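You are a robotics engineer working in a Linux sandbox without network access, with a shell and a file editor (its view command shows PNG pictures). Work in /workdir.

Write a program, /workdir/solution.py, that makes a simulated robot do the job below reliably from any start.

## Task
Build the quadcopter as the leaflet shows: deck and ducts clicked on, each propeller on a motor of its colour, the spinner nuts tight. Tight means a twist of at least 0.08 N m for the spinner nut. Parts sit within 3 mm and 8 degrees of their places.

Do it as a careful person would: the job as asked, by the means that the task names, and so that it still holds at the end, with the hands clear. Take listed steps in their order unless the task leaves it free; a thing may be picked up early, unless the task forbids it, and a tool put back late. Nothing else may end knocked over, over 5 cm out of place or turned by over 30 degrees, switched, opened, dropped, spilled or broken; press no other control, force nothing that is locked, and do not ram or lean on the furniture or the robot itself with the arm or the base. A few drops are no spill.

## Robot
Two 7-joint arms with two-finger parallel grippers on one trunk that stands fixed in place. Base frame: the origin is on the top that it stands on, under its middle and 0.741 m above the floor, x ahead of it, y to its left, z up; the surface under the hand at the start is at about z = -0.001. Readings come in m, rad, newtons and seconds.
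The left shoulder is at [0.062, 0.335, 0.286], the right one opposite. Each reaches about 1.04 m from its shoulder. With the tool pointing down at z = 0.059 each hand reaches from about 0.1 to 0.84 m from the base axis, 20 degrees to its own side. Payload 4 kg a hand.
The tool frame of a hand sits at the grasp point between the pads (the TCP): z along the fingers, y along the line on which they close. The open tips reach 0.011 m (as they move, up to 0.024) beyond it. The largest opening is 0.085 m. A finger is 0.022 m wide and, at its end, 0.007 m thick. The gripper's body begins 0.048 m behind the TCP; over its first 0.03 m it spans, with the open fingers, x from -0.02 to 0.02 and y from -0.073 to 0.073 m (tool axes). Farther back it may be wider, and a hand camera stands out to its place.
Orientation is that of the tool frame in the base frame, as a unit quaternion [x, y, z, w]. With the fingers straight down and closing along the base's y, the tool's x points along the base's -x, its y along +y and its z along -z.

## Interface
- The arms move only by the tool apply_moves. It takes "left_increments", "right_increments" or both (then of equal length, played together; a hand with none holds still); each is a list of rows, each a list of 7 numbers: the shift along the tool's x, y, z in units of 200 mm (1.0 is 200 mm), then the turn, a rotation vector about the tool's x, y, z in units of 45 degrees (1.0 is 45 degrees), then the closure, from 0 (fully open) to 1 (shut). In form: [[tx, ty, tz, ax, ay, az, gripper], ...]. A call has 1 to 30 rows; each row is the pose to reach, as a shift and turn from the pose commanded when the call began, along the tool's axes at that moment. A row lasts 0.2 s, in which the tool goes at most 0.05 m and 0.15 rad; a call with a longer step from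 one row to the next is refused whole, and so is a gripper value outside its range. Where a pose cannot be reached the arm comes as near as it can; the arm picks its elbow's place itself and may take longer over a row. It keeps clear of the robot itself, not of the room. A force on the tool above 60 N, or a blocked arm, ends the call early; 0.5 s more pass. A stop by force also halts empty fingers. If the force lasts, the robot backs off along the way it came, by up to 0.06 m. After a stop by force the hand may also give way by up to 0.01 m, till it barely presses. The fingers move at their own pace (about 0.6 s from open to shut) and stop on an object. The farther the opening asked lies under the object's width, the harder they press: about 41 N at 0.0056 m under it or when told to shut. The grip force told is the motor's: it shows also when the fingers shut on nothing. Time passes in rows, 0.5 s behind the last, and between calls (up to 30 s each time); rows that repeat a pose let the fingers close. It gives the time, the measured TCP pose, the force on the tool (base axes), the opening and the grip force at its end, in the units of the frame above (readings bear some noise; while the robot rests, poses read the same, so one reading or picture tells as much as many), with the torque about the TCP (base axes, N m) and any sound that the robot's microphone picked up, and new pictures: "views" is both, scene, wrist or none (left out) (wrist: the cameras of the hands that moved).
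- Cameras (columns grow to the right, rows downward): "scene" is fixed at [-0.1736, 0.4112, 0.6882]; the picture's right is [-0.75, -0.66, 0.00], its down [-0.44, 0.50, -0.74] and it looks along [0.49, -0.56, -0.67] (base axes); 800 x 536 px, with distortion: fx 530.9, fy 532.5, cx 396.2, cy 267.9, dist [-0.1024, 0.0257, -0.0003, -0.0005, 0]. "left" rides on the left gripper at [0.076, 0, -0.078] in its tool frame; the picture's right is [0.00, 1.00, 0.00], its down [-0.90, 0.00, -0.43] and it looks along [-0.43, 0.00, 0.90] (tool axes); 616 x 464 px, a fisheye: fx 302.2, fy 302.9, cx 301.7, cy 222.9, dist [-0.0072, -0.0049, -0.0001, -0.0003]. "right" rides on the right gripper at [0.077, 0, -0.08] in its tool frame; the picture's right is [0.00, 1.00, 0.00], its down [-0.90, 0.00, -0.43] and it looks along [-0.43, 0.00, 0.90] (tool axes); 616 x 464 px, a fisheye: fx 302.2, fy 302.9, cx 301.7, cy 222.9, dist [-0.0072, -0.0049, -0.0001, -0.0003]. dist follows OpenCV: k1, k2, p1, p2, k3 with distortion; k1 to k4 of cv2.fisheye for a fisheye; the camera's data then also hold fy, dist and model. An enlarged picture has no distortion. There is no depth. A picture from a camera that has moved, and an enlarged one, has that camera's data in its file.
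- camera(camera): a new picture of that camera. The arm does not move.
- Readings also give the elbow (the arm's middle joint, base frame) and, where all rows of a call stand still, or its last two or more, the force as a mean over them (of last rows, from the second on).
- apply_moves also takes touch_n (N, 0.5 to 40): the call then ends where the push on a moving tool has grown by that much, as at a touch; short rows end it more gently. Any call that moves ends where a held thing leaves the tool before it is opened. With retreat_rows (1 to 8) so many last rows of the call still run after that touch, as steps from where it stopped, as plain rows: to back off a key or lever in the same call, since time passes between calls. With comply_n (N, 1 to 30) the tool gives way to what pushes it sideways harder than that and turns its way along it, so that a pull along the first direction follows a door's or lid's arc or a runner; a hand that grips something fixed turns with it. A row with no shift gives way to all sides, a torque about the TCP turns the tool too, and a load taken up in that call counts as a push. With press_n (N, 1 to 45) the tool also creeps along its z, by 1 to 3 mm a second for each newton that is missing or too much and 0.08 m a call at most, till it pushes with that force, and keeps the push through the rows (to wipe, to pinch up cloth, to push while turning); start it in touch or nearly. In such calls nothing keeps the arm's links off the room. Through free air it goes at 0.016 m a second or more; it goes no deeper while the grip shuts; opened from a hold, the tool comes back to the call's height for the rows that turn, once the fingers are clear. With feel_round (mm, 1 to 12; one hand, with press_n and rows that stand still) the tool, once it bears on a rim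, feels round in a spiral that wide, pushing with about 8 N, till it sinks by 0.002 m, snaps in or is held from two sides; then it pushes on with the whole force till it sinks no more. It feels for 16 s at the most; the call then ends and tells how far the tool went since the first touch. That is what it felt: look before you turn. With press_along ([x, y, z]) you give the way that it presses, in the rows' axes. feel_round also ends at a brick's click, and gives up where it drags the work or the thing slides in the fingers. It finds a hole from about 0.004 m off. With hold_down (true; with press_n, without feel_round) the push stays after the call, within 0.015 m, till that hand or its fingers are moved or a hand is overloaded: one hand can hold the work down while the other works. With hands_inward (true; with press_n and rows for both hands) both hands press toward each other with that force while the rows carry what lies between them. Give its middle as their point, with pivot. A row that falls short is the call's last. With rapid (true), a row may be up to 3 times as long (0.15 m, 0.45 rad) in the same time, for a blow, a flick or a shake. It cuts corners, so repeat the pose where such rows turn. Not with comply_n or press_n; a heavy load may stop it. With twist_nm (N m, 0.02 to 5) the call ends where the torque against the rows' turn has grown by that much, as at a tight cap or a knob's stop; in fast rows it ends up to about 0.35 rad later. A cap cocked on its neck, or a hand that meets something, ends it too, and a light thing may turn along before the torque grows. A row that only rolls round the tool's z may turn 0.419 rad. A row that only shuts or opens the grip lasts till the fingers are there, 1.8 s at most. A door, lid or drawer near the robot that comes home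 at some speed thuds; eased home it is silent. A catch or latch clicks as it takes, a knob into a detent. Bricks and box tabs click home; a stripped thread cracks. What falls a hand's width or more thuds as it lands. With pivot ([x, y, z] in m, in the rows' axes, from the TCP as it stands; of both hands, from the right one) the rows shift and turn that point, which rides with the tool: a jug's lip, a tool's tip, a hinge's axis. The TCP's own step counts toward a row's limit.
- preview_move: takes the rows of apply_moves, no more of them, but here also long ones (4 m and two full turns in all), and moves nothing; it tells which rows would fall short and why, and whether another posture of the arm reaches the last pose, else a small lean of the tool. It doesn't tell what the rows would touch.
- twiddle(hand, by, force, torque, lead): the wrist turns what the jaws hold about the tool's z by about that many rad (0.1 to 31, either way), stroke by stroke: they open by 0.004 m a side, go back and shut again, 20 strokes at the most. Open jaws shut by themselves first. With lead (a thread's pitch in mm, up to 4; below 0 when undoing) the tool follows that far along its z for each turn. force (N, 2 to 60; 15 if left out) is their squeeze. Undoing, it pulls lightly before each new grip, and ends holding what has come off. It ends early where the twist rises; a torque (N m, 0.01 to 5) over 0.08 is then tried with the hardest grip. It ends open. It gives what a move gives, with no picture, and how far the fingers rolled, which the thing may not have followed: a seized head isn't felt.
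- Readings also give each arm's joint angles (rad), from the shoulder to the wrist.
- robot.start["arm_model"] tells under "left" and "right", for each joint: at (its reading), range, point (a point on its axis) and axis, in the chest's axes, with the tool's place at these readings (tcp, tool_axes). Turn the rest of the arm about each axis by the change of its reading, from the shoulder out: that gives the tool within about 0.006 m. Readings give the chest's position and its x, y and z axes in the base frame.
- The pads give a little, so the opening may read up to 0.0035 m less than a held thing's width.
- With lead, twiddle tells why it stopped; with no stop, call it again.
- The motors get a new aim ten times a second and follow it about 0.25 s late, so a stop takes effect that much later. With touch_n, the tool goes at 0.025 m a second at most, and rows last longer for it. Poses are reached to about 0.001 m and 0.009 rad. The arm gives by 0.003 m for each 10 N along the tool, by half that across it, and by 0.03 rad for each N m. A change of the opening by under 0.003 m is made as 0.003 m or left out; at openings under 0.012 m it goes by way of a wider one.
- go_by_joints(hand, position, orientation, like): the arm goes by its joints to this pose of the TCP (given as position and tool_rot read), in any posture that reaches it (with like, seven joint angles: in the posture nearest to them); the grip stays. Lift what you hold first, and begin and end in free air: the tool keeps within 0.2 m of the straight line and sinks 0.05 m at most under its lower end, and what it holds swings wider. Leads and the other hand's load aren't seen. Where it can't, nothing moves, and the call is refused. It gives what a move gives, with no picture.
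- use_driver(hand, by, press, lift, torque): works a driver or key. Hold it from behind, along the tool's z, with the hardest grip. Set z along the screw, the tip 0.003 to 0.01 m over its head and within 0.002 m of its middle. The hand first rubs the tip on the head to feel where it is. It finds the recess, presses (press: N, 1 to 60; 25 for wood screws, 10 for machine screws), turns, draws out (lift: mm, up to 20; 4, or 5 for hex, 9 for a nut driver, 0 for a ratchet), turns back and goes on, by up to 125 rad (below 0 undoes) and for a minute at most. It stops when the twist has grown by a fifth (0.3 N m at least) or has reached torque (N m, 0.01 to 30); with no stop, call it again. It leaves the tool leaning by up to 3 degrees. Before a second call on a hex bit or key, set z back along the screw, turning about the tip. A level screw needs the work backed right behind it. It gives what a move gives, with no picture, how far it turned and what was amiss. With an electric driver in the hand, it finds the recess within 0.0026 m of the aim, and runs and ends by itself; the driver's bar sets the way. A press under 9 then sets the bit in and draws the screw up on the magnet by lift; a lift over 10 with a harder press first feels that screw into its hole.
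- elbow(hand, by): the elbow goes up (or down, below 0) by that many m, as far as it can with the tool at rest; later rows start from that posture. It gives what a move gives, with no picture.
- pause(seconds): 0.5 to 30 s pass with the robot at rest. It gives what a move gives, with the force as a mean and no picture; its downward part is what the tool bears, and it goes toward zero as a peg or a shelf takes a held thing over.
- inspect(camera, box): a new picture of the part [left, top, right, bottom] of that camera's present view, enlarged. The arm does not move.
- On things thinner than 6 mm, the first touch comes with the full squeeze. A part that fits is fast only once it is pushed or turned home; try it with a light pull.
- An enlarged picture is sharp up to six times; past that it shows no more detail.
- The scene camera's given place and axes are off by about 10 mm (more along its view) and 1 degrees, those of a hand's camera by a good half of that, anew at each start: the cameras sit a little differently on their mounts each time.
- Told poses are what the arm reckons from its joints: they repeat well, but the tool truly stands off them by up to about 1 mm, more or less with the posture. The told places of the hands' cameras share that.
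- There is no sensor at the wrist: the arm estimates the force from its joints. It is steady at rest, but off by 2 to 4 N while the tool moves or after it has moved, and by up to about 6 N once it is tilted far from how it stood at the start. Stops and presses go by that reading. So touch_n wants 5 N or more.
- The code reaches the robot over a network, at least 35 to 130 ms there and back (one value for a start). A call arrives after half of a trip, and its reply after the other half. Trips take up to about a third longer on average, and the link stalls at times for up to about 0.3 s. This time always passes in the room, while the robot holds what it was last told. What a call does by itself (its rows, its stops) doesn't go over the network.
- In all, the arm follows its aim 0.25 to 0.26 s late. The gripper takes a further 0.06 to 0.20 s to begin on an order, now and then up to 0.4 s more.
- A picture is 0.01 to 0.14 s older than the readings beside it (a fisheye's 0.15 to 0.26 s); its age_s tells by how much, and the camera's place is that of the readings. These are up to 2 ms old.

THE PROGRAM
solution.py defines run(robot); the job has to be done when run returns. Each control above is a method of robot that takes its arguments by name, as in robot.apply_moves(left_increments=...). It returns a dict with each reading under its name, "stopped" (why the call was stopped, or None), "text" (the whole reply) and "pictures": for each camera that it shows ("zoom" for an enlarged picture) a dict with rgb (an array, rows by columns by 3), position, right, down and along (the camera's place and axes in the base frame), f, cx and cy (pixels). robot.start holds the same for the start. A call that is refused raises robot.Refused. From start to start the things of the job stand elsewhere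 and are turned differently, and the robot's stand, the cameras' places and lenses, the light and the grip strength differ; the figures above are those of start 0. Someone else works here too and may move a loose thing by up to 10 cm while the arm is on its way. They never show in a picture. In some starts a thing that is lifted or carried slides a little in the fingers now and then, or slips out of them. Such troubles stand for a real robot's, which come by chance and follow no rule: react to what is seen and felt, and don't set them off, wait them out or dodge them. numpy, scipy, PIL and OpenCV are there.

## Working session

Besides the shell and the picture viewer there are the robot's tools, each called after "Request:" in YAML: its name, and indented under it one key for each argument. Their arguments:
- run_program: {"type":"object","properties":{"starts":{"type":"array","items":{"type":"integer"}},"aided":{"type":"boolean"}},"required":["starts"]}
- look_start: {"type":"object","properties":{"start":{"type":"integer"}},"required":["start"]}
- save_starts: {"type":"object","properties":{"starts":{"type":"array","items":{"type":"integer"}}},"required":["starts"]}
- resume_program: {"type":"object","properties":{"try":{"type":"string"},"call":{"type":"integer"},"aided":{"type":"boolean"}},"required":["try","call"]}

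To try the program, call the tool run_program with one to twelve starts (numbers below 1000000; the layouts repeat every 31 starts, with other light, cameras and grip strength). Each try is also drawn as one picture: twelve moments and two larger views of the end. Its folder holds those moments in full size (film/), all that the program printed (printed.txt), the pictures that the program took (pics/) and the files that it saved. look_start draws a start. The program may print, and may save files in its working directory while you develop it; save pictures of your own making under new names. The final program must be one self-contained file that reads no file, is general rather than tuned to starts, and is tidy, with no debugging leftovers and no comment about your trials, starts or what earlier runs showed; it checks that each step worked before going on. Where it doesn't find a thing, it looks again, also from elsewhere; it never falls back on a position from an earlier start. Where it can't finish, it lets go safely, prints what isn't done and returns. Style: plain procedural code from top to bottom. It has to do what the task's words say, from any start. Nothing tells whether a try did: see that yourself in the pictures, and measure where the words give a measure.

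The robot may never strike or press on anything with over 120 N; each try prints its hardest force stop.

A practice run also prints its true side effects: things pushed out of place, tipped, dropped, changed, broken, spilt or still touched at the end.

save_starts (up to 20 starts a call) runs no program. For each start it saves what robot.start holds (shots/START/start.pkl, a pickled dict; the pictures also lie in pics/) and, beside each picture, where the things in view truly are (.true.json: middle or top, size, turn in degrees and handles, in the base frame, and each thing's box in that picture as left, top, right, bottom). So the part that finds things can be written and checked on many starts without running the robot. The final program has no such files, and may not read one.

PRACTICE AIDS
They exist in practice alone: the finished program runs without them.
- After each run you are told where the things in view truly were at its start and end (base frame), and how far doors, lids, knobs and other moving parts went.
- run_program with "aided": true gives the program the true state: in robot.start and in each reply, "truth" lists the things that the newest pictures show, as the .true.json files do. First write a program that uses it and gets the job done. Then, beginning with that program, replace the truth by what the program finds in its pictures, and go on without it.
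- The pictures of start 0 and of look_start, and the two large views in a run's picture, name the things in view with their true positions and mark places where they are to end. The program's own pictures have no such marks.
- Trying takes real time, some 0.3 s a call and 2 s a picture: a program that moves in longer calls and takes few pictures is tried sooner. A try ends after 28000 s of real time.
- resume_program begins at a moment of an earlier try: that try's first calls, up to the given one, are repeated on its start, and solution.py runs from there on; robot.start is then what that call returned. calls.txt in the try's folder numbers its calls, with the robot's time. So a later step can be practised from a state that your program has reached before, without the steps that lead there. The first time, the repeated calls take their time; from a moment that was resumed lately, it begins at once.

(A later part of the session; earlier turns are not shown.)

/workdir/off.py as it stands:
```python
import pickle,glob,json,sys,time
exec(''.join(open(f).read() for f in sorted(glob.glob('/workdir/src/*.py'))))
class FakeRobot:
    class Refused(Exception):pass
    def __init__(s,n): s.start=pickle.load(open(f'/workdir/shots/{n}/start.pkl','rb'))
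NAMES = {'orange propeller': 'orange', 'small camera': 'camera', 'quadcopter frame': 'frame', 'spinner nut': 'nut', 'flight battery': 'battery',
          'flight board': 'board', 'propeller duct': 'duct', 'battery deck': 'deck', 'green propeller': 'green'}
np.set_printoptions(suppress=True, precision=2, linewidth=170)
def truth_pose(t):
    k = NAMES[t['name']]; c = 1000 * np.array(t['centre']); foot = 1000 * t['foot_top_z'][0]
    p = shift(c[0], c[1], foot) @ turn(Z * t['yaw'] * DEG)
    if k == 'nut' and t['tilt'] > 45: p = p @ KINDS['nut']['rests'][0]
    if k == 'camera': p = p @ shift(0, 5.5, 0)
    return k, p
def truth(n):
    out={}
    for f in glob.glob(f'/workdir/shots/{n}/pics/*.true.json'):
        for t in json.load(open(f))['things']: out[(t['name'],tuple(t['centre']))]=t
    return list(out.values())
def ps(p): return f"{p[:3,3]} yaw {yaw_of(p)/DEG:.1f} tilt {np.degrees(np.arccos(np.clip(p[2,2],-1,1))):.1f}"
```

```bash
cd /workdir && cat getview.py; cat dev/dbg.py; cat ed.py; ls runs/049_start58 | grep -v "^f[0-9]"; ls runs/049_start58/pics | head -5; ls runs/049_start58/pics | wc -l
```

```text
exec(open('/workdir/off.py').read())
import re,os
_T={}
def thumbs(d):
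    if d not in _T:
        c=f'{d}/thumbs.pkl'
        if not os.path.exists(c):
            fs=sorted(glob.glob(d+'/pics/*_zoom.png')); pickle.dump((fs,np.array([cv2.resize(255*(cv2.imread(f,cv2.IMREAD_REDUCED_COLOR_4)/255.)**.7,(24,24),interpolation=cv2.INTER_AREA)[2:].ravel() for f in fs],np.float32)),open(c,'wb'))
        _T[d]=pickle.load(open(c,'rb'))
    return _T[d]
def load_world(d):
    world.clear(); world.update(pickle.load(open(d+'/world.pkl','rb'))); world['falls']=[]; world['leeway']=0; world['dice']=np.random.default_rng(0); world['fixtures'][0]=(stand_model(),HERE)
def views_of(d,n):
    fs,T=thumbs(d); t=cv2.resize(cv2.imread(f'{d}/f{n:03d}.jpg'),(24,24),interpolation=cv2.INTER_AREA)[2:].ravel(); f=fs[np.abs(T-t).mean(1).argmin()]
    j=json.load(open(f[:-3]+'json')); j['rgb']=cv2.imread(f)[:,:,::-1].copy(); told=told_pose(j)
    return [{**j,'hand':h,'told':told,'pose':told@e,'tool':told@inverse(a['mount']),'cast':a['cast'],'bodies':[]} for h,a in world['arms'].items() for e in (a['error'],HERE)]
import time as _time, pickle as _pickle, traceback as _tb
np.set_printoptions(suppress=True, precision=2, linewidth=170)
_D = dict(n=0, depth=0, calls=0, truth=[], t0=_time.time(), last=None)
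_NAMES = {'orange propeller': 'orange', 'small camera': 'camera', 'quadcopter frame': 'frame', 'spinner nut': 'nut', 'flight battery': 'battery',
          'flight board': 'board', 'propeller duct': 'duct', 'battery deck': 'deck', 'green propeller': 'green'}
def _p(*a):
    with open('log.txt', 'a') as f: f.write('  ' * _D['depth'] + ' '.join(str(x) for x in a) + '\n')
def _ps(p): return f"{p[:3,3]} yaw {(yaw_of(p) if abs(p[2,0])<0.8 else np.arctan2(p[1,2],p[0,2]))/DEG:.1f} tilt {np.degrees(np.arccos(np.clip(p[2,2],-1,1))):.1f}"
def _fmt(a):
    if isinstance(a, np.ndarray): return _ps(a) if a.shape == (4, 4) else str(a)[:80]
    if isinstance(a, dict):
        if 'kind' in a and 'pose' in a: return f"<{a['kind']} {a.get('state')} {_fmt(a['pose'])}>"
        if 'hand' in a and 'cost' in a: return f"<plan {a['hand']} w{a['width']} o{a.get('opening')} cost {a['cost']:.2f} hold {_ps(a['tool'])} target {_ps(a['target']) if 'target' in a else ''}>"
        return '{..}'
    if callable(a): return 'fn'
    return str(a)[:80]
def _overlay(v, items, text=''):
    im = (255 * (v['rgb'][:, :, ::-1] / 255.) ** 0.7).astype(np.uint8).copy()
    for m, p, o in items:
        P, N = contours(m, p, v, o)
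        for u in project(v, P): cv2.circle(im, (int(u[0] * 8), int(u[1] * 8)), 9, (255, 0, 255), -1, cv2.LINE_AA, 3)
    cv2.putText(im, text, (5, 20), 0, 0.6, (0, 0, 0), 3); cv2.putText(im, text, (5, 20), 0, 0.6, (255, 255, 255), 1)
    return im
_fit = fit
def fit(model, pose, views, spread, axes=HERE, others=(), **k):
    r = _fit(model, pose, views, spread, axes, others, **k); r['_dbg'] = (model, views, others, pose); return r
_agrees = agrees
def agrees(found, *a, **k):
    ok = _agrees(found, *a, **k)
    if '_dbg' in found and found is not _D['last']:
        _D['last'] = found; _D['n'] += 1
        model, views, others, first = found['_dbg']
        name = next((n for n in KINDS if KINDS[n]['model'] is model), 'frame+')
        text = f"{_D['n']} {name} e{found['edges']:.2f} c{found['colours']:.2f} {'ok' if ok else 'NO'}"
        _p('fit', text, _ps(found['pose']), 'moved', found['pose'][:3, 3] - first[:3, 3])
        cv2.imwrite(f"f{_D['n']:03d}.jpg", _overlay(views, [(model, found['pose'], others)], text), [1, 85])
    return ok
def _wrap(name):
    f = globals()[name]
    def g(*a, **k):
        t = _time.time()
        _p(f"> {name}", *[_fmt(x) for x in a], *[f"{n}={_fmt(x)}" for n, x in k.items()], f"[call {_D['calls']} t {world['readings'].get('time_s')}]")
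        _D['depth'] += 1
        try: r = f(*a, **k)
        finally: _D['depth'] -= 1
        extra = ''
        if name == 'sight_load' and r: extra = 'held ' + _ps(world['arms'][a[0]]['load'][1])
        _p(f"< {name}", _fmt(r), extra, f"({_time.time()-t:.1f}s)")
        return r
    globals()[name] = g
for _n in 'calibrate take_hold lift set_down insert plan_seating plan_shift sight_load let_go travel adopt press_home tighten check_seat survey find look_round fit_part clear_away steady_frame'.split():
    if _n in globals(): _wrap(_n)
class _Robot:
    def __init__(s, r): s.r = r; s.start = r.start; s.Refused = r.Refused
    def __getattr__(s, n):
        def g(**k):
            try: r = getattr(s.r, n)(**k)
            except s.Refused as e: _p('REFUSED', n, e, *([joints_of(k['hand']), np.array(k['like']), 1000 * np.array(k['position'])] if 'like' in k else [])); raise
            _D['calls'] += 1
            if r.get('truth'): _D['truth'] = r['truth']
            extra = [l for l in r['text'].split('\n') if l and not l.startswith(('time_s', 'left_', 'right_', 'chest', 'truth', 'left joints', 'right joints', 'stops so far', 'hardest press', 'head pan'))]
            opts = {a: b for a, b in k.items() if 'increments' not in a}
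            if n not in ('inspect', 'camera') and (extra or r['stopped'] or (opts and n != 'go_by_joints')):
                h = k.get('hand') or ('left' if 'left_increments' in k else 'right')
                _p(f"#{_D['calls']} {n} {opts if n!='go_by_joints' else ''} pos", 1000 * np.array(r.get(h + '_position', [0])), 'F', r.get(h + '_wrist_force'), 'M', r.get(h + '_moment'), 'open', r.get(h + '_opening'), r.get(h + '_grasp_force'), 'STOP' if r['stopped'] else '', extra)
            return r
        return g
def _save_world(name):
    for t in world['things']: t.pop('view', None)
    _pickle.dump({k: v for k, v in world.items() if k not in ('robot', 'views')}, open(name, 'wb'))
def _snap(hand, name, centre=None, radius=110):
    v = close_up(hand, middle_of(things_of('frame')[0]) if centre is None else centre, radius)
    cv2.imwrite(name + '.jpg', _overlay(v, [], name), [1, 88])
def _truth_pose(t, table=None):
    k = _NAMES[t['name']]; c = 1000 * np.array(t['centre']); foot = 1000 * t['foot_top_z'][0]
    p = shift(c[0], c[1], foot) @ turn(Z * t['yaw'] * DEG)
    if k == 'nut' and t['tilt'] > 45: p = p @ KINDS['nut']['rests'][0]
    if k == 'camera': p = p @ shift(0, 5.5, 0)
    return k, p
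def _load_world(robot, path):
    world.clear(); world.update(_pickle.load(open(path, 'rb'))); world['robot'] = robot; world['views'] = []
    note(robot.start)
_D['zooms'] = []
_recognise = recognise
def recognise(view, thing, spot, *a, **k):
    t = _time.time(); r = _recognise(view, thing, spot, *a, **k); _p('recognise', view['hand'], thing['kind'], spot, k or '', r, f'{_time.time()-t:.1f}s')
    return r
for _n in 'look_at reconsider sweep mount relocate put_away find_lost building_sites'.split(): _wrap(_n)
def _report():
    _p('TIME', world['readings'].get('time_s'), 'calls', _D['calls'], 'real', round(_time.time() - _D['t0']))
    for t in world['things']: _p('THING', t['kind'], t['state'], _ps(t['pose']) if t['pose'] is not None else '')
    for h, a in world['arms'].items(): _p('ARM', h, a['calibrated'], a['error'][:3, 3], 1000 * rotvec_of(a['error']), round(a['table'], 2))
    if world['room']: _p('ROOM', {k: round(float(v)) for k, v in world['room'].items() if np.ndim(v) == 0}, yaw_of(world['room']['axes']) / DEG)
def _map(name):
    R = world['room']; im = np.zeros((*CELLS.shape[:2], 3), np.uint8); best = np.full(CELLS.shape[:2], 1e9)
    for v in world['views']:
        d = np.where(v['seen'], np.linalg.norm((CELLS - v['pose'][:3, 3])[..., :2], axis=2), 1e9); m = d < best; best[m] = d[m]
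        im[m] = sample(v['rgb'], v['pixels'])[m][:, ::-1]
    im = cv2.resize(im, None, fx=2, fy=2)
    def line(mask, col):
        cv2.drawContours(im, cv2.findContours(cv2.resize(mask.astype(np.uint8), None, fx=2, fy=2, interpolation=0), cv2.RETR_LIST, 1)[0], -1, col, 1)
    line(R['inside'], (255, 255, 0)); line(R['clutter'] == 0, (0, 0, 255))
    P = lambda p: tuple(int(x) for x in (2 * (p - CELLS[0, 0]) / CELL)[1::-1])
    for t in things_of(None, 'loose', 'seated'): cv2.circle(im, P(middle_of(t)), int(KINDS[t['kind']]['radius'] / 2) + 2, (0, 255, 0), 1)
    for v in world['views']: cv2.drawMarker(im, P(v['pose'][:3, 3]), (255, 255, 255) if v['hand'] == 'right' else (255, 0, 255), 0, 8)
    im = im[::-1, ::-1][10:660, 20:].copy(); cv2.putText(im, name + ' ' + ' '.join(t['kind'] for t in things_of(None, 'lost')), (5, 20), 0, 0.6, (255, 255, 255), 1)
    cv2.imwrite(name + '.png', im); return im
_run = run
def run(robot):
    try: _run(_Robot(robot))
    except Exception: _p(_tb.format_exc()); raise
    finally:
        _report(); _map('map_end')
_survey = survey
def survey():
    _survey(); _report(); _map('map'); _save_world('world.pkl')
_advance = advance
def advance(jobs):
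    _p('==== ADVANCE', [j[0] for j in jobs], 'call', _D['calls'])
    if world['falls']: _pickle.dump(dict(things=[{k: v for k, v in t.items() if k != 'view'} for t in world['things']], jobs=jobs, **{k: world.get(k) for k in 'readings falls taken site slot'.split()}), open(f"state{_D['calls']}.pkl", 'wb'))
    _advance(jobs)
_check_seat = check_seat
def check_seat(hand, thing, seat):
    r = _check_seat(hand, thing, seat)
    if _D['last']: _p('SEAT', thing['kind'], r, _ps(inverse(things_of('frame')[0]['pose'] @ seat) @ _D['last']['pose']))
    return r
_swing = swing
def swing(hand, joints, pose=None):
    j, t, c = joints_of(hand), world['readings']['time_s'], _D['calls']
    t0 = world['robot'].r.pause(seconds=0.5)['time_s'] if _D.get('timing') else t
    r = _swing(hand, joints, pose)
    if _D['calls'] == c + 1 and (_D.get('timing') or np.abs(joints_of(hand) - joints).max() > 0.1):
        _p('SWING', hand, 'delta', joints - j, 'max %.2f' % np.abs(joints - j).max(), 'time %.1f' % (world['readings']['time_s'] - t0), 'joint err %.3f' % np.abs(joints_of(hand) - joints).max(), 'pose err', '' if pose is None else np.round(gap(pose, tool_pose(hand)), 3))
    return r

_tighten = tighten
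def tighten(hand):
    j = joints_of(hand); r = _tighten(hand); _p('TWIDDLE joints', j, '->', joints_of(hand)); return r
for _n in 'slide_leaflet make_room make_fast keep_to_frame'.split(): _wrap(_n)
def sub(f, *pairs):
    p='/workdir/src/'+f+'.py' if '/' not in f else '/workdir/'+f; s=open(p).read()
    for a,b in zip(pairs[::2],pairs[1::2]):
        assert s.count(a)==1,(f,s.count(a),a)
        s=s.replace(a,b)
    open(p,'w').write(s)
def fn(f, name, text):
    import re
    p='/workdir/src/'+f+'.py'; s=open(p).read()
    a=s.index('def '+name+'('); m=re.search(r'\n\n\n(?=\S)',s[a:]); b=a+m.start() if m else len(s.rstrip('\n'))
    s=s[:a]+text.strip('\n')+s[b:] if text else s[:a].rstrip('\n')+s[b:]
    open(p,'w').write(s)
calls.txt
film
film.png
log.txt
map.png
map_end.png
pics
printed.txt
solution.py
state130.pkl
state159.pkl
state199.pkl
state237.pkl
state256.pkl
state294.pkl
state333.pkl
state372.pkl
state411.pkl
state436.pkl
state462.pkl
state487.pkl
state513.pkl
state532.pkl
state560.pkl
state585.pkl
state613.pkl
state633.pkl
state661.pkl
state681.pkl
state704.pkl
world.pkl
000_left.json
000_left.png
000_right.json
000_right.png
000_scene.json
512
```

```bash
cd /workdir && cat src/e_arms.py
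```

```text
# ---------------------------------------------------------------- what is known of the robot and the room

OVERHEAD = 76
LEAFLET = 240
SLIDE = 42
CELL = 4.0
CELLS = np.moveaxis(np.mgrid[-360:960:CELL, -1040:720:CELL, 0:1], 0, 3)[:, :, 0]
world = {}


def note(reply):
    """Keeps the readings of a reply."""
    world["readings"].update({key: value for key, value in reply.items() if key != "pictures"})
    heard = [line for line in reply["text"].splitlines() if line.startswith("heard")]
    world["snapped"] |= any("snap" in line or "click" in line for line in heard)
    return reply


def reading(hand, name):
    return np.array(world["readings"][f"{hand}_{name}"], float)


def tool_pose(hand):
    return shift(*1000 * reading(hand, "position")) @ turn(Rotation.from_quat(reading(hand, "tool_rot")).as_rotvec())


def opening_of(hand):
    return 1000 * float(reading(hand, "opening"))


def joints_of(hand):
    return reading(hand, "joint angles")


def other_hand(hand):
    return "left" if hand == "right" else "right"


def told_pose(picture):
    axes = Rotation.from_matrix(np.array([picture["right"], picture["down"], picture["along"]]).T)
    return shift(*1000 * np.array(picture["position"])) @ turn(axes.as_rotvec())


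def set_up(robot):
    world.clear()
    world.update(robot=robot, readings={}, arms={}, views=[], fixtures=[], room=None, taken=[], falls=[], slot=None, leeway=False,
                 table=0.0, wall=-np.inf, snapped=False, foreign=np.False_, dice=np.random.default_rng(0))
    world["things"] = [{"kind": name, "pose": None, "state": "lost", "faint": False, "snapped": False, "failures": [], "moves": 0, "rolls": 0}
                       for name, facts in KINDS.items() for _ in range(facts["count"])]
    note(robot.start)
    chest = shift(*1000 * np.array(robot.start["chest position"]))
    chest[:3, :3] = np.array(robot.start["chest axes"]).T
    for hand in HANDS:
        told, picture = robot.start["arm_model"][hand], robot.start["pictures"][hand]
        world["arms"][hand] = {
            "at": np.array(told["at"]), "range": np.array(told["range"]), "tool": tool_pose(hand), "aim": tool_pose(hand), "samples": 1,
            "points": apply(chest, 1000 * np.array(told["point"])), "axes": unit(np.array(told["axis"]) @ chest[:3, :3].T),
            "lens": picture, "mount": inverse(tool_pose(hand)) @ told_pose(picture), "error": np.eye(4),
            "cast": np.zeros(2), "wood": 0, "table": 0.0, "closure": 0.0, "load": None, "width": 0.0,
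            "parked": False, "calibrated": False, "met": []}
        home = shift(290, 70, 340) @ pointing(0.3) if hand == "left" else shift(340, 80, 580) @ pointing(0.25, 0.35)
        world["arms"][hand]["home"] = posture(hand, shift(*shoulder_of(hand)[:2]) @ home)
    world["fixtures"].append((stand_model(), HERE))


# ---------------------------------------------------------------- reach

def forward(hand, joints):
    """For rows of joint angles: the tool's poses, and a point on each joint's axis with that axis."""
    arm = world["arms"][hand]
    change = np.atleast_2d(joints) - arm["at"]
    steps = np.tile(np.eye(4), (len(change), 7, 1, 1))
    steps[..., :3, :3] = Rotation.from_rotvec((change[..., None] * arm["axes"]).reshape(-1, 3)).as_matrix().reshape(-1, 7, 3, 3)
    steps[..., :3, 3] = arm["points"] - np.einsum("nkij,kj->nki", steps[..., :3, :3], arm["points"])
    for k in range(1, 7):
        steps[:, k] = steps[:, k - 1] @ steps[:, k]
    points = np.einsum("nkij,kj->nki", steps[..., :3, :3], arm["points"]) + steps[..., :3, 3]
    return steps[:, 6] @ arm["tool"], points, np.einsum("nkij,kj->nki", steps[..., :3, :3], arm["axes"])


def shoulder_of(hand):
    points = world["arms"][hand]["points"]
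    return np.r_[points[0, :2], points[1, 2]]


def in_reach(hand, pose):
    wrist = apply(pose, -309.5 * Z) - shoulder_of(hand)
    return 262 < np.linalg.norm(wrist) < 722 and np.hypot(*wrist[:2]) > 150


def rough_postures(hand, pose):
    """The two postures with the elbow up that bring the tool near a pose, the one with the easier wrist first."""
    wrist = apply(pose, -309.5 * Z) - shoulder_of(hand)
    span, sense = np.linalg.norm(wrist), np.sign(world["arms"][hand]["axes"][0, 2])
    lean = np.arccos(wrist[2] / span) - np.arccos((421 ** 2 + span ** 2 - 314 ** 2) / (2 * 421 * span))
    arm = [sense * np.arctan2(wrist[1], wrist[0]), lean, 0, np.arccos((span ** 2 - 421 ** 2 - 314 ** 2) / (2 * 421 * 314))]
    rest = inverse(forward(hand, arm + [0, 0, 0])[0][0]) @ pose
    rolls, pitch = -sense * np.arctan2([rest[1, 2], rest[2, 1]], [rest[0, 2], -rest[2, 0]]), np.arccos(np.clip(rest[2, 2], -1, 1))
    both = np.r_[arm, rolls[0], -pitch, rolls[1]], np.r_[arm, wrap(rolls[0] + PI), pitch, wrap(rolls[1] + PI)]
    return sorted(both, key=lambda joints: abs(joints[4]) - 0.5 * np.sign(joints[5]))


def limits_of(hand):
    return world["arms"][hand]["range"].T + np.outer([1, -1], [0.95, 0.05, 1.5, 0.04, 0.4, 0.06, 0.15])


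def posture(hand, pose, like=None, swivel=0.0):
    """Joint angles that put the tool at the pose, or None: like some given ones, or else with the elbow up and swivelled."""
    if not in_reach(hand, pose):
        return None
    limits, firmness = limits_of(hand), np.array([0, 0, 1, 0, 0.08, 0, 0])
    for joints in rough_postures(hand, pose) if like is None else [like]:
        if (np.abs(np.clip(joints, *limits) - joints) > 0.3 + abs(swivel)).any():
            continue
        wish = swivel * np.eye(7)[2] if like is None else like
        for _ in range(20):
            tool, points, axes = (value[0] for value in forward(hand, joints))
            error = np.r_[(pose[:3, 3] - tool[:3, 3]) / 300, rotvec_of(pose @ inverse(tool))]
            jacobian = np.hstack([np.cross(axes, tool[:3, 3] - points) / 300, axes]).T
            step = np.linalg.solve(jacobian.T @ jacobian + 2e-4 * np.diag(firmness + 0.1),
                                   jacobian.T @ error + 2e-4 * firmness * (wish - joints))
            joints = joints + step * min(1, 0.5 / (np.abs(step).max() + 1e-9))
            if np.abs(step).max() < 0.004:
                break
        joints = wrap(joints) if like is None else joints
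        if np.abs(np.clip(joints, *limits) - joints).max() <= (0 if like is None else 0.025) and np.linalg.norm(error) < 0.01:
            return joints
    return None


def pointing(yaw, tilt=0.0):
    """The tool pointing down with its camera toward yaw; a tilt above zero brings the camera on top."""
    return turn(Z * yaw) @ turn(X * PI) @ turn(Y * tilt)


# ---------------------------------------------------------------- keeping clear

def tip_reach(opening):
    """How far the finger tips stand beyond the TCP."""
    return np.sqrt(57.15 ** 2 - (opening / 2 - 5.4) ** 2) - 32.4


def hand_balls(opening):
    """Balls (x, y, z, radius) that fill the gripper in the tool's axes."""
    half, tip, balls = opening / 2, tip_reach(opening), []
    for side in (-1, 1):
        balls += [(x, side * (half + y), tip - 1, 1) for x in (-10, -5, 0, 5, 10) for y in (1, 6)]
        balls += [(x, side * (half + 3.5), tip - z, 3.5) for x in (-7.5, 7.5) for z in (5, 11, 18, 26, 34)]
        balls += [(0, side * (half + 7.5), tip - z, 6) for z in (10, 20, 30)]
        balls += [(x, side * (half + 9), tip - 45, 8.5) for x in (-9, 9)]
        for x, y, z in np.linspace((7, half + 25, tip - 51), (10, min(56 + half / 4, 64), -62 - 0.54 * half), 5):
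            balls += [(x, side * y, z, 8.5), (-x, side * y, z, 8.5)]
        balls += [(0, side * 45, -77, 15), (0, side * (half / 2 + 10), -58, 20), (0, side * 23, -85, 22), (57, side * 30, -155, 22)]
    balls += [(-41, 0, -93, 20), (-41, 0, -112, 20), (81, 0, -98, 22), (55, 0, -114, 12), (57, 0, -155, 22)]
    return np.array(balls + [(0, 0, -z, 41) for z in (125, 160, 200, 240, 275)], float)


def balls_on_tool(tools, opening, load=None):
    """For rows of tool poses: the centres of the balls that fill the gripper and outline its load, and their radii.

    The load is a thing and its pose in the tool's axes.
    """
    balls, tools = hand_balls(opening), np.asarray(tools)
    if load:
        rim = apply(load[1], model_of(load[0]["kind"])["edges"][::5, :3])
        balls = np.vstack([balls, np.c_[rim, np.zeros(len(rim))]])
    return np.einsum("nij,kj->nki", tools[:, :3, :3], balls[:, :3]) + tools[:, None, :3, 3], balls[:, 3]


def balls_on_links(hand, joints):
    """For rows of joint angles: the centres of the balls that fill the arm, and their radii; the last twelve are its base."""
    _, points, axes = forward(hand, joints)
    centres, radii = [], []
    for joint, radius in ((5, 42), (3, 50), (1, 50)):
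        centres += [points[:, [joint]] + side * 22 * axes[:, [joint]] for side in (-1, 1)]
        radii += [radius] * 2
        if joint > 1:
            centres += [points[:, [joint]] * (1 - t) + points[:, [joint - 2]] * t for t in np.arange(1, 7) / 7]
            radii += [radius] * 6
    centres += [np.tile([*shoulder_of(hand)[:2], z], (len(points), 1, 1)) for z in range(240, 0, -30)]
    return np.concatenate(centres, 1), np.array(radii + [49] * 8)


def arm_balls(hand, joints, opening):
    """The balls of the gripper and the arm together."""
    parts = balls_on_tool(forward(hand, joints)[0], opening), balls_on_links(hand, joints)
    return tuple(np.hstack(values) for values in zip(*parts))


def distance_to(model, pose, points):
    local = apply(inverse(pose), points)
    nearest = np.full(len(points), 1e4)
    for at, hx, hy, corner, z0, z1, wall in model["solids"]:
        x, y, z = apply(at, local).T
        dx, dy, dz = np.abs(x) - hx, np.abs(y) - hy, np.maximum(z0 - z, z - z1)
        side = np.hypot(np.maximum(dx, 0), np.maximum(dy, 0)) + np.minimum(np.maximum(dx, dy), 0) - corner
        side = np.maximum(side, -side - wall)
        nearest = np.minimum(nearest, np.hypot(np.maximum(side, 0), np.maximum(dz, 0)) + np.minimum(np.maximum(side, dz), 0))
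    return nearest


def stand_model():
    """The camera mast between the arms and the plates under them."""
    model = new_model()
    add_solid(model, HERE, 124, 124, 62, -20, 106)
    add_solid(model, shift(-30), 202, 76, 16, 54, 141)
    add_solid(model, shift(0, 0, 80) @ turn(-Y * 15 * DEG), 72, 72, 36, 0, 700)
    add_solid(model, shift(-130), 200, 200, 30, 700, 950)
    for hand in HANDS:
        add_solid(model, shift(*shoulder_of(hand)[:2]), 92, 92, 0, -20, -4)
    return finished(model)


def middle_of(thing, pose=None):
    return apply(thing["pose"] if pose is None else pose, KINDS[thing["kind"]]["height"] / 2 * Z)


def on_map(values, points):
    return ndimage.map_coordinates(values, ((points - CELLS[0, 0])[:, :2] / CELL).T, order=1, mode="nearest")


def walls(height=0.0):
    """For the right wall and the back one: the way into the room, and the level along it up to which a hand may go."""
    room, doubt = world["room"], 7 * (height < 200) * (not world["leeway"]) - 2
    return (room["axes"][:, 1], room["right"] + doubt), (-room["axes"][:, 0], doubt - room["back"])


def room_distance(points):
    """The distance to the walls, to the leaflets that lean back from the bare top, and to whatever else stands on it."""
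    room, height = world["room"], points[:, 2] - world["table"]
    if room is None:
        return height - 280
    ahead = 10 - 15 * world["leeway"] * (height < 35) - 0.57 * np.clip(height, 0, 270)
    leaning = on_map(room["leaflets"], points + ahead[:, None] * room["axes"][:, 0]) * (1.25 if world["leeway"] else 1) - 1
    return np.min([np.maximum(leaning, height - 275), np.maximum(on_map(room["clutter"], points), height - 135)]
                  + [points @ way - level for way, level in walls(height)], axis=0)


def room_round(hand, points, sizes, ignore, berth, rival_joints, floor):
    """The room (mm) that balls of a hand or its arm have beyond the berth. Below zero is too near.

    The other arm counts as parked unless its joint angles are given. Floor is a least height over the table.
    """
    room = np.minimum(points[:, 2] - world["arms"][hand]["table"] - floor + 2, room_distance(points)) - berth
    for model, pose in world["fixtures"]:
        room = np.minimum(room, distance_to(model, pose, points) - min(berth, 8))
    for thing in things_of(None, "loose") + things_of(None, "seated") * all(skipped["kind"] != "frame" for skipped in ignore):
        if not any(thing is skipped for skipped in ignore):
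            near = np.linalg.norm(points - middle_of(thing), axis=1) < KINDS[thing["kind"]]["radius"] + sizes + berth + 30
            if near.any():
                room[near] = np.minimum(room[near], distance_to(KINDS[thing["kind"]]["model"], thing["pose"], points[near]) - berth)
    rival = other_hand(hand)
    theirs, radii = arm_balls(rival, world["arms"][rival]["home"] if rival_joints is None else rival_joints, opening_of(rival))
    apart = cdist(points, theirs[0, radii > 8]) - radii[radii > 8]
    return np.minimum(room, apart.min(1) - 30) - sizes


def hand_room(hand, tools, opening, load=None, ignore=(), berth=1.0, rival_joints=None, floor=0.0):
    """For rows of tool poses: the room that the gripper and its load have."""
    centres, radii = balls_on_tool(tools, opening, load)
    points, sizes = centres.reshape(-1, 3), np.tile(radii + 1.5 * (radii > 8), len(centres))
    offsets = points - shoulder_of(hand)
    base = np.minimum(np.hypot(np.hypot(*offsets.T[:2]), np.maximum(offsets[:, 2], 0)) - 49, np.linalg.norm(offsets, axis=1) - 80)
    room = room_round(hand, points, sizes, [*ignore, *(load or ())[:1]], berth, rival_joints, floor)
    return np.minimum(room, base - sizes - berth).reshape(len(centres), -1).min(1)


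def arm_room(hand, joints, berth=1.0, rival_joints=None):
    """For rows of joint angles: the room that the arm's links have; postures in which it has met something are barred."""
    centres, radii = balls_on_links(hand, joints)
    sizes = np.tile(radii[:-12] + 20, len(centres))
    room = room_round(hand, centres[:, :-12].reshape(-1, 3), sizes, (), berth, rival_joints, 0).reshape(len(centres), -1)
    barred = [np.linalg.norm(centres - met, axis=2).max(1) - 50 for met in world["arms"][hand]["met"]]
    return np.min([room.min(1), *barred], axis=0)


def free_posture(hand, poses, berth=1.0):
    """Joint angles for the first of some nearby poses, from which the arm's links stay clear in all of them; or None."""
    for swivel in (0, 0.4, -0.4, 0.8, -0.8, 1.2, -1.2) if all(in_reach(hand, pose) for pose in poses) else ():
        first = posture(hand, poses[0], swivel=swivel)
        if first is not None and arm_room(hand, first, berth)[0] >= 0:
            others = [posture(hand, pose, first) for pose in poses[1:]]
            if all(joints is not None and arm_room(hand, joints, berth)[0] >= 0 for joints in others):
                return first
    return None


def clear_posture(hand, poses, opening, load=None, ignore=(), berth=1.0):
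    """Like free_posture, but the hand has to be clear too."""
    if all(in_reach(hand, pose) for pose in poses) and hand_room(hand, poses, opening, load, ignore, berth).min() >= 0:
        return free_posture(hand, poses, berth)
    return None


def can_glide(hand, pose, ignore=()):
    """Whether hand and arm stay clear if they go on from where they are to a nearby pose."""
    joints = posture(hand, pose, joints_of(hand))
    return (joints is not None and arm_room(hand, joints)[0] > -10
            and hand_room(hand, [pose], opening_of(hand), ignore=ignore)[0] > -2)


def between(a, b):
    return np.linspace(a, b, int(np.abs((b - a) * [1, 1, 0.6, 1, 0.6, 0.6, 0.25]).max() / 0.03) + 3)


def detours(hand, ends):
    """Postures to head for from either end of a way, by turns: first above and behind the ends, then ever farther off."""
    tools, dice = forward(hand, ends)[0], world["dice"]
    for (up, back), k in itertools.product(((60, 0), (160, 0), (30, 60), (60, 150)), range(2)):
        yield posture(hand, shift(0, 0, up) @ tools[k] @ shift(0, 0, -back), ends[k])
    for spread in np.linspace(0.3, 1.2, 70):
        for k in range(2):
            aside = spread * np.r_[dice.normal(0, 100, 2), dice.uniform(20, 300), dice.normal(0, 0.4, 3)]
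            yield posture(hand, nudged(tools[k], aside), ends[k])
        for k in range(2):
            yield ends[k] + spread * dice.normal(0, 0.6, 7)
        for k in range(2):
            mixture = np.clip(dice.uniform(-0.5, 1.3, 7), 0, 1)
            yield ends[k] + mixture * ((ends[1 - k] if dice.uniform() < 0.5 else world["arms"][hand]["home"]) - ends[k])


def find_route(hand, goal):
    """Postures from the present one to the goal with a free straight way from each to the next, or None.

    The way stays high and gives everything a wide berth, except near an end that is itself low or tight.
    """
    ends, rival, opening, load = [joints_of(hand), goal], joints_of(other_hand(hand)), opening_of(hand), world["arms"][hand]["load"]

    def room(path):
        tools = forward(hand, path)[0]
        centres, radii = balls_on_tool(tools, opening, load)
        height = (centres[..., 2] - radii).min(1) - world["table"] - OVERHEAD
        return np.c_[hand_room(hand, tools, opening, load, (), 10, rival), arm_room(hand, path, 10, rival), height], tools[:, :3, 3]

    def farthest(a, b):
        path = between(a, b)
        spare, places = room(path)
        least = tight - [1.5, 3, 10] + np.maximum(cdist(places, end_places)[..., None] - [150, 150, 0], 0) * [0.06, 0.06, 0.7]
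        blocked = np.flatnonzero((spare < np.minimum(least.min(1), 0)).any(1))
        return b if not len(blocked) else path[blocked[0] - 2] if blocked[0] > 2 else None

    def grow(tree, toward):
        way = min(tree, key=lambda way: np.linalg.norm((way[-1] - toward) * [1, 1.5, 0.6, 1, 0.6, 0.6, 0.25]))
        reached = farthest(way[-1], toward)
        if reached is not None:
            tree.append([*way, reached])
        return reached

    tight, end_places = room(ends)
    if farthest(*ends) is goal:
        return ends
    trees = [[[end]] for end in ends]
    for k, joints in enumerate(detours(hand, ends)):
        node = None if joints is None else grow(trees[k % 2], np.clip(joints, *limits_of(hand)))
        if node is not None and grow(trees[1 - k % 2], node) is node:
            ahead, route = trees[0][-1][1:] + trees[1][-1][-2::-1], ends[:1]
            while ahead:
                skip = next((n for n in range(len(ahead) - 1, 0, -1) if farthest(route[-1], ahead[n]) is ahead[n]), 0)
                route, ahead = [*route, ahead[skip]], ahead[skip + 1:]
            return route
    return None


# ---------------------------------------------------------------- moving

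def track_aim(hand, aim=None):
    """Keeps up with the commanded pose, from which rows count; aim is where the last call should have left it.

    The joints move in steps, so the readings scatter round that pose and are averaged.
    """
    arm, told = world["arms"][hand], tool_pose(hand)
    if aim is None or gap(aim, told)[0] > 1.6 or gap(aim, told)[1] > 0.012:
        arm.update(aim=told, samples=0)
    else:
        arm["samples"] = min(arm["samples"] + 1, 3 if gap(aim, arm["aim"])[0] > 100 else 6)
        arm["aim"] = nudged(aim, np.r_[told[:3, 3] - aim[:3, 3], rotvec_of(told @ inverse(aim))] / arm["samples"])


def rows_for(hand, poses):
    arm = world["arms"][hand]
    steps = [inverse(arm["aim"]) @ pose for pose in poses]
    return {f"{hand}_increments": [np.r_[step[:3, 3] / 200, rotvec_of(step) / (PI / 4), arm["closure"]].tolist() for step in steps]}


def meets_body(hand, pose):
    """Whether the robot would hold the hand back from a pose, as too near to its own body."""
    return "robot's body" in world["robot"].preview_move(**rows_for(hand, [pose]))["text"]


def send(hand, poses, **options):
    """Takes the tool through the poses; the reply tells if it was stopped."""
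    for first in range(0, len(poses), 30):
        part = poses[first:first + 30]
        reply = note(world["robot"].apply_moves(**rows_for(hand, part), **options))
        track_aim(hand, None if reply["stopped"] or "press_n" in options else part[-1])
        if reply["stopped"] or gap(tool_pose(hand), part[-1])[0] > 8 or gap(tool_pose(hand), part[-1])[1] > 0.03:
            break
    return reply


def glide(hand, pose, step=15.0, **options):
    """Goes to the pose in a straight line, by so many mm a row."""
    start = world["arms"][hand]["aim"]
    distance, angle = gap(start, pose)
    count = int(max(distance / step, angle / 0.1)) + 1
    motion = np.r_[pose[:3, 3] - start[:3, 3], rotvec_of(pose @ inverse(start))]
    return send(hand, [nudged(start, motion * (k + 1) / count) for k in range(count)] + [pose], **options)


def arrive(hand, pose, step=8.0):
    return not glide(hand, pose, step)["stopped"] and gap(tool_pose(hand), pose)[0] < 2


def set_opening(hand, opening):
    arm = world["arms"][hand]
    arm["closure"] = float(np.clip(1 - opening / 85.5, 0, 1))
    return send(hand, [arm["aim"]])


def note_contact(hand, heading):
    """Bars the posture in which an arm has met something. What it meets high up and beyond the right shoulder is the wall."""
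    world["arms"][hand]["met"].append(balls_on_links(hand, joints_of(hand) + 0.1 * unit(heading))[0])
    if world["room"] is not None and tool_pose(hand)[2, 3] > 220:
        way, (centres, radii) = world["room"]["axes"][:, 1], arm_balls(hand, joints_of(hand), opening_of(hand))
        outmost = (centres[0] @ way - radii).min()
        if outmost < shoulder_of("right") @ way - 85:
            world["wall"] = max(world["wall"], outmost)
            draw_map()


def swing(hand, joints, pose=None):
    """Goes to a posture by the joints, in stages so short that the tool stays near a straight line."""
    start = joints_of(hand)
    tools = forward(hand, np.linspace(start, joints, 9))[0]
    places, pose = tools[:, :3, 3], tools[-1] if pose is None else pose
    if np.linalg.norm(places - np.linspace(places[0], places[-1], 9), axis=1).max() > 140 or places[:, 2].min() < places[::8, 2].min() - 30:
        return swing(hand, (start + joints) / 2) and swing(hand, joints, pose)
    try:
        reply = note(world["robot"].go_by_joints(hand=hand, position=(pose[:3, 3] / 1000).tolist(), like=joints.tolist(),
                                                 orientation=Rotation.from_matrix(pose[:3, :3]).as_quat().tolist()))
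    except world["robot"].Refused:
        if np.abs(joints - start).max() > 0.6:
            return swing(hand, (start + joints) / 2) and swing(hand, joints, pose)
        return not send(hand, [*forward(hand, between(start, joints))[0], pose])["stopped"] and gap(tool_pose(hand), pose)[0] < 2
    track_aim(hand, None if reply["stopped"] else pose)
    if reply["stopped"] and "left the tool" not in reply["stopped"]:
        note_contact(hand, joints - start)
    return not reply["stopped"]


def travel(hand, pose, *onward):
    """Takes the tool to a pose in free air, ready to glide onward, along a way that keeps clear of everything known."""
    world["arms"][hand]["parked"] = False
    ready = free_posture(hand, [*onward, pose])
    ready = free_posture(hand, [*onward, pose], -8) if ready is None else ready
    goal = None if ready is None else posture(hand, pose, ready)
    route = None if goal is None else find_route(hand, goal)
    return route is not None and all(swing(hand, joints) for joints in route[1:-1]) and swing(hand, goal, pose)


def park(hand):
    """Puts an arm where it is out of the other one's way."""
    arm = world["arms"][hand]
    if not arm["parked"]:
        arm["parked"] = travel(hand, forward(hand, arm["home"])[0][0])
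    return arm["parked"]
```

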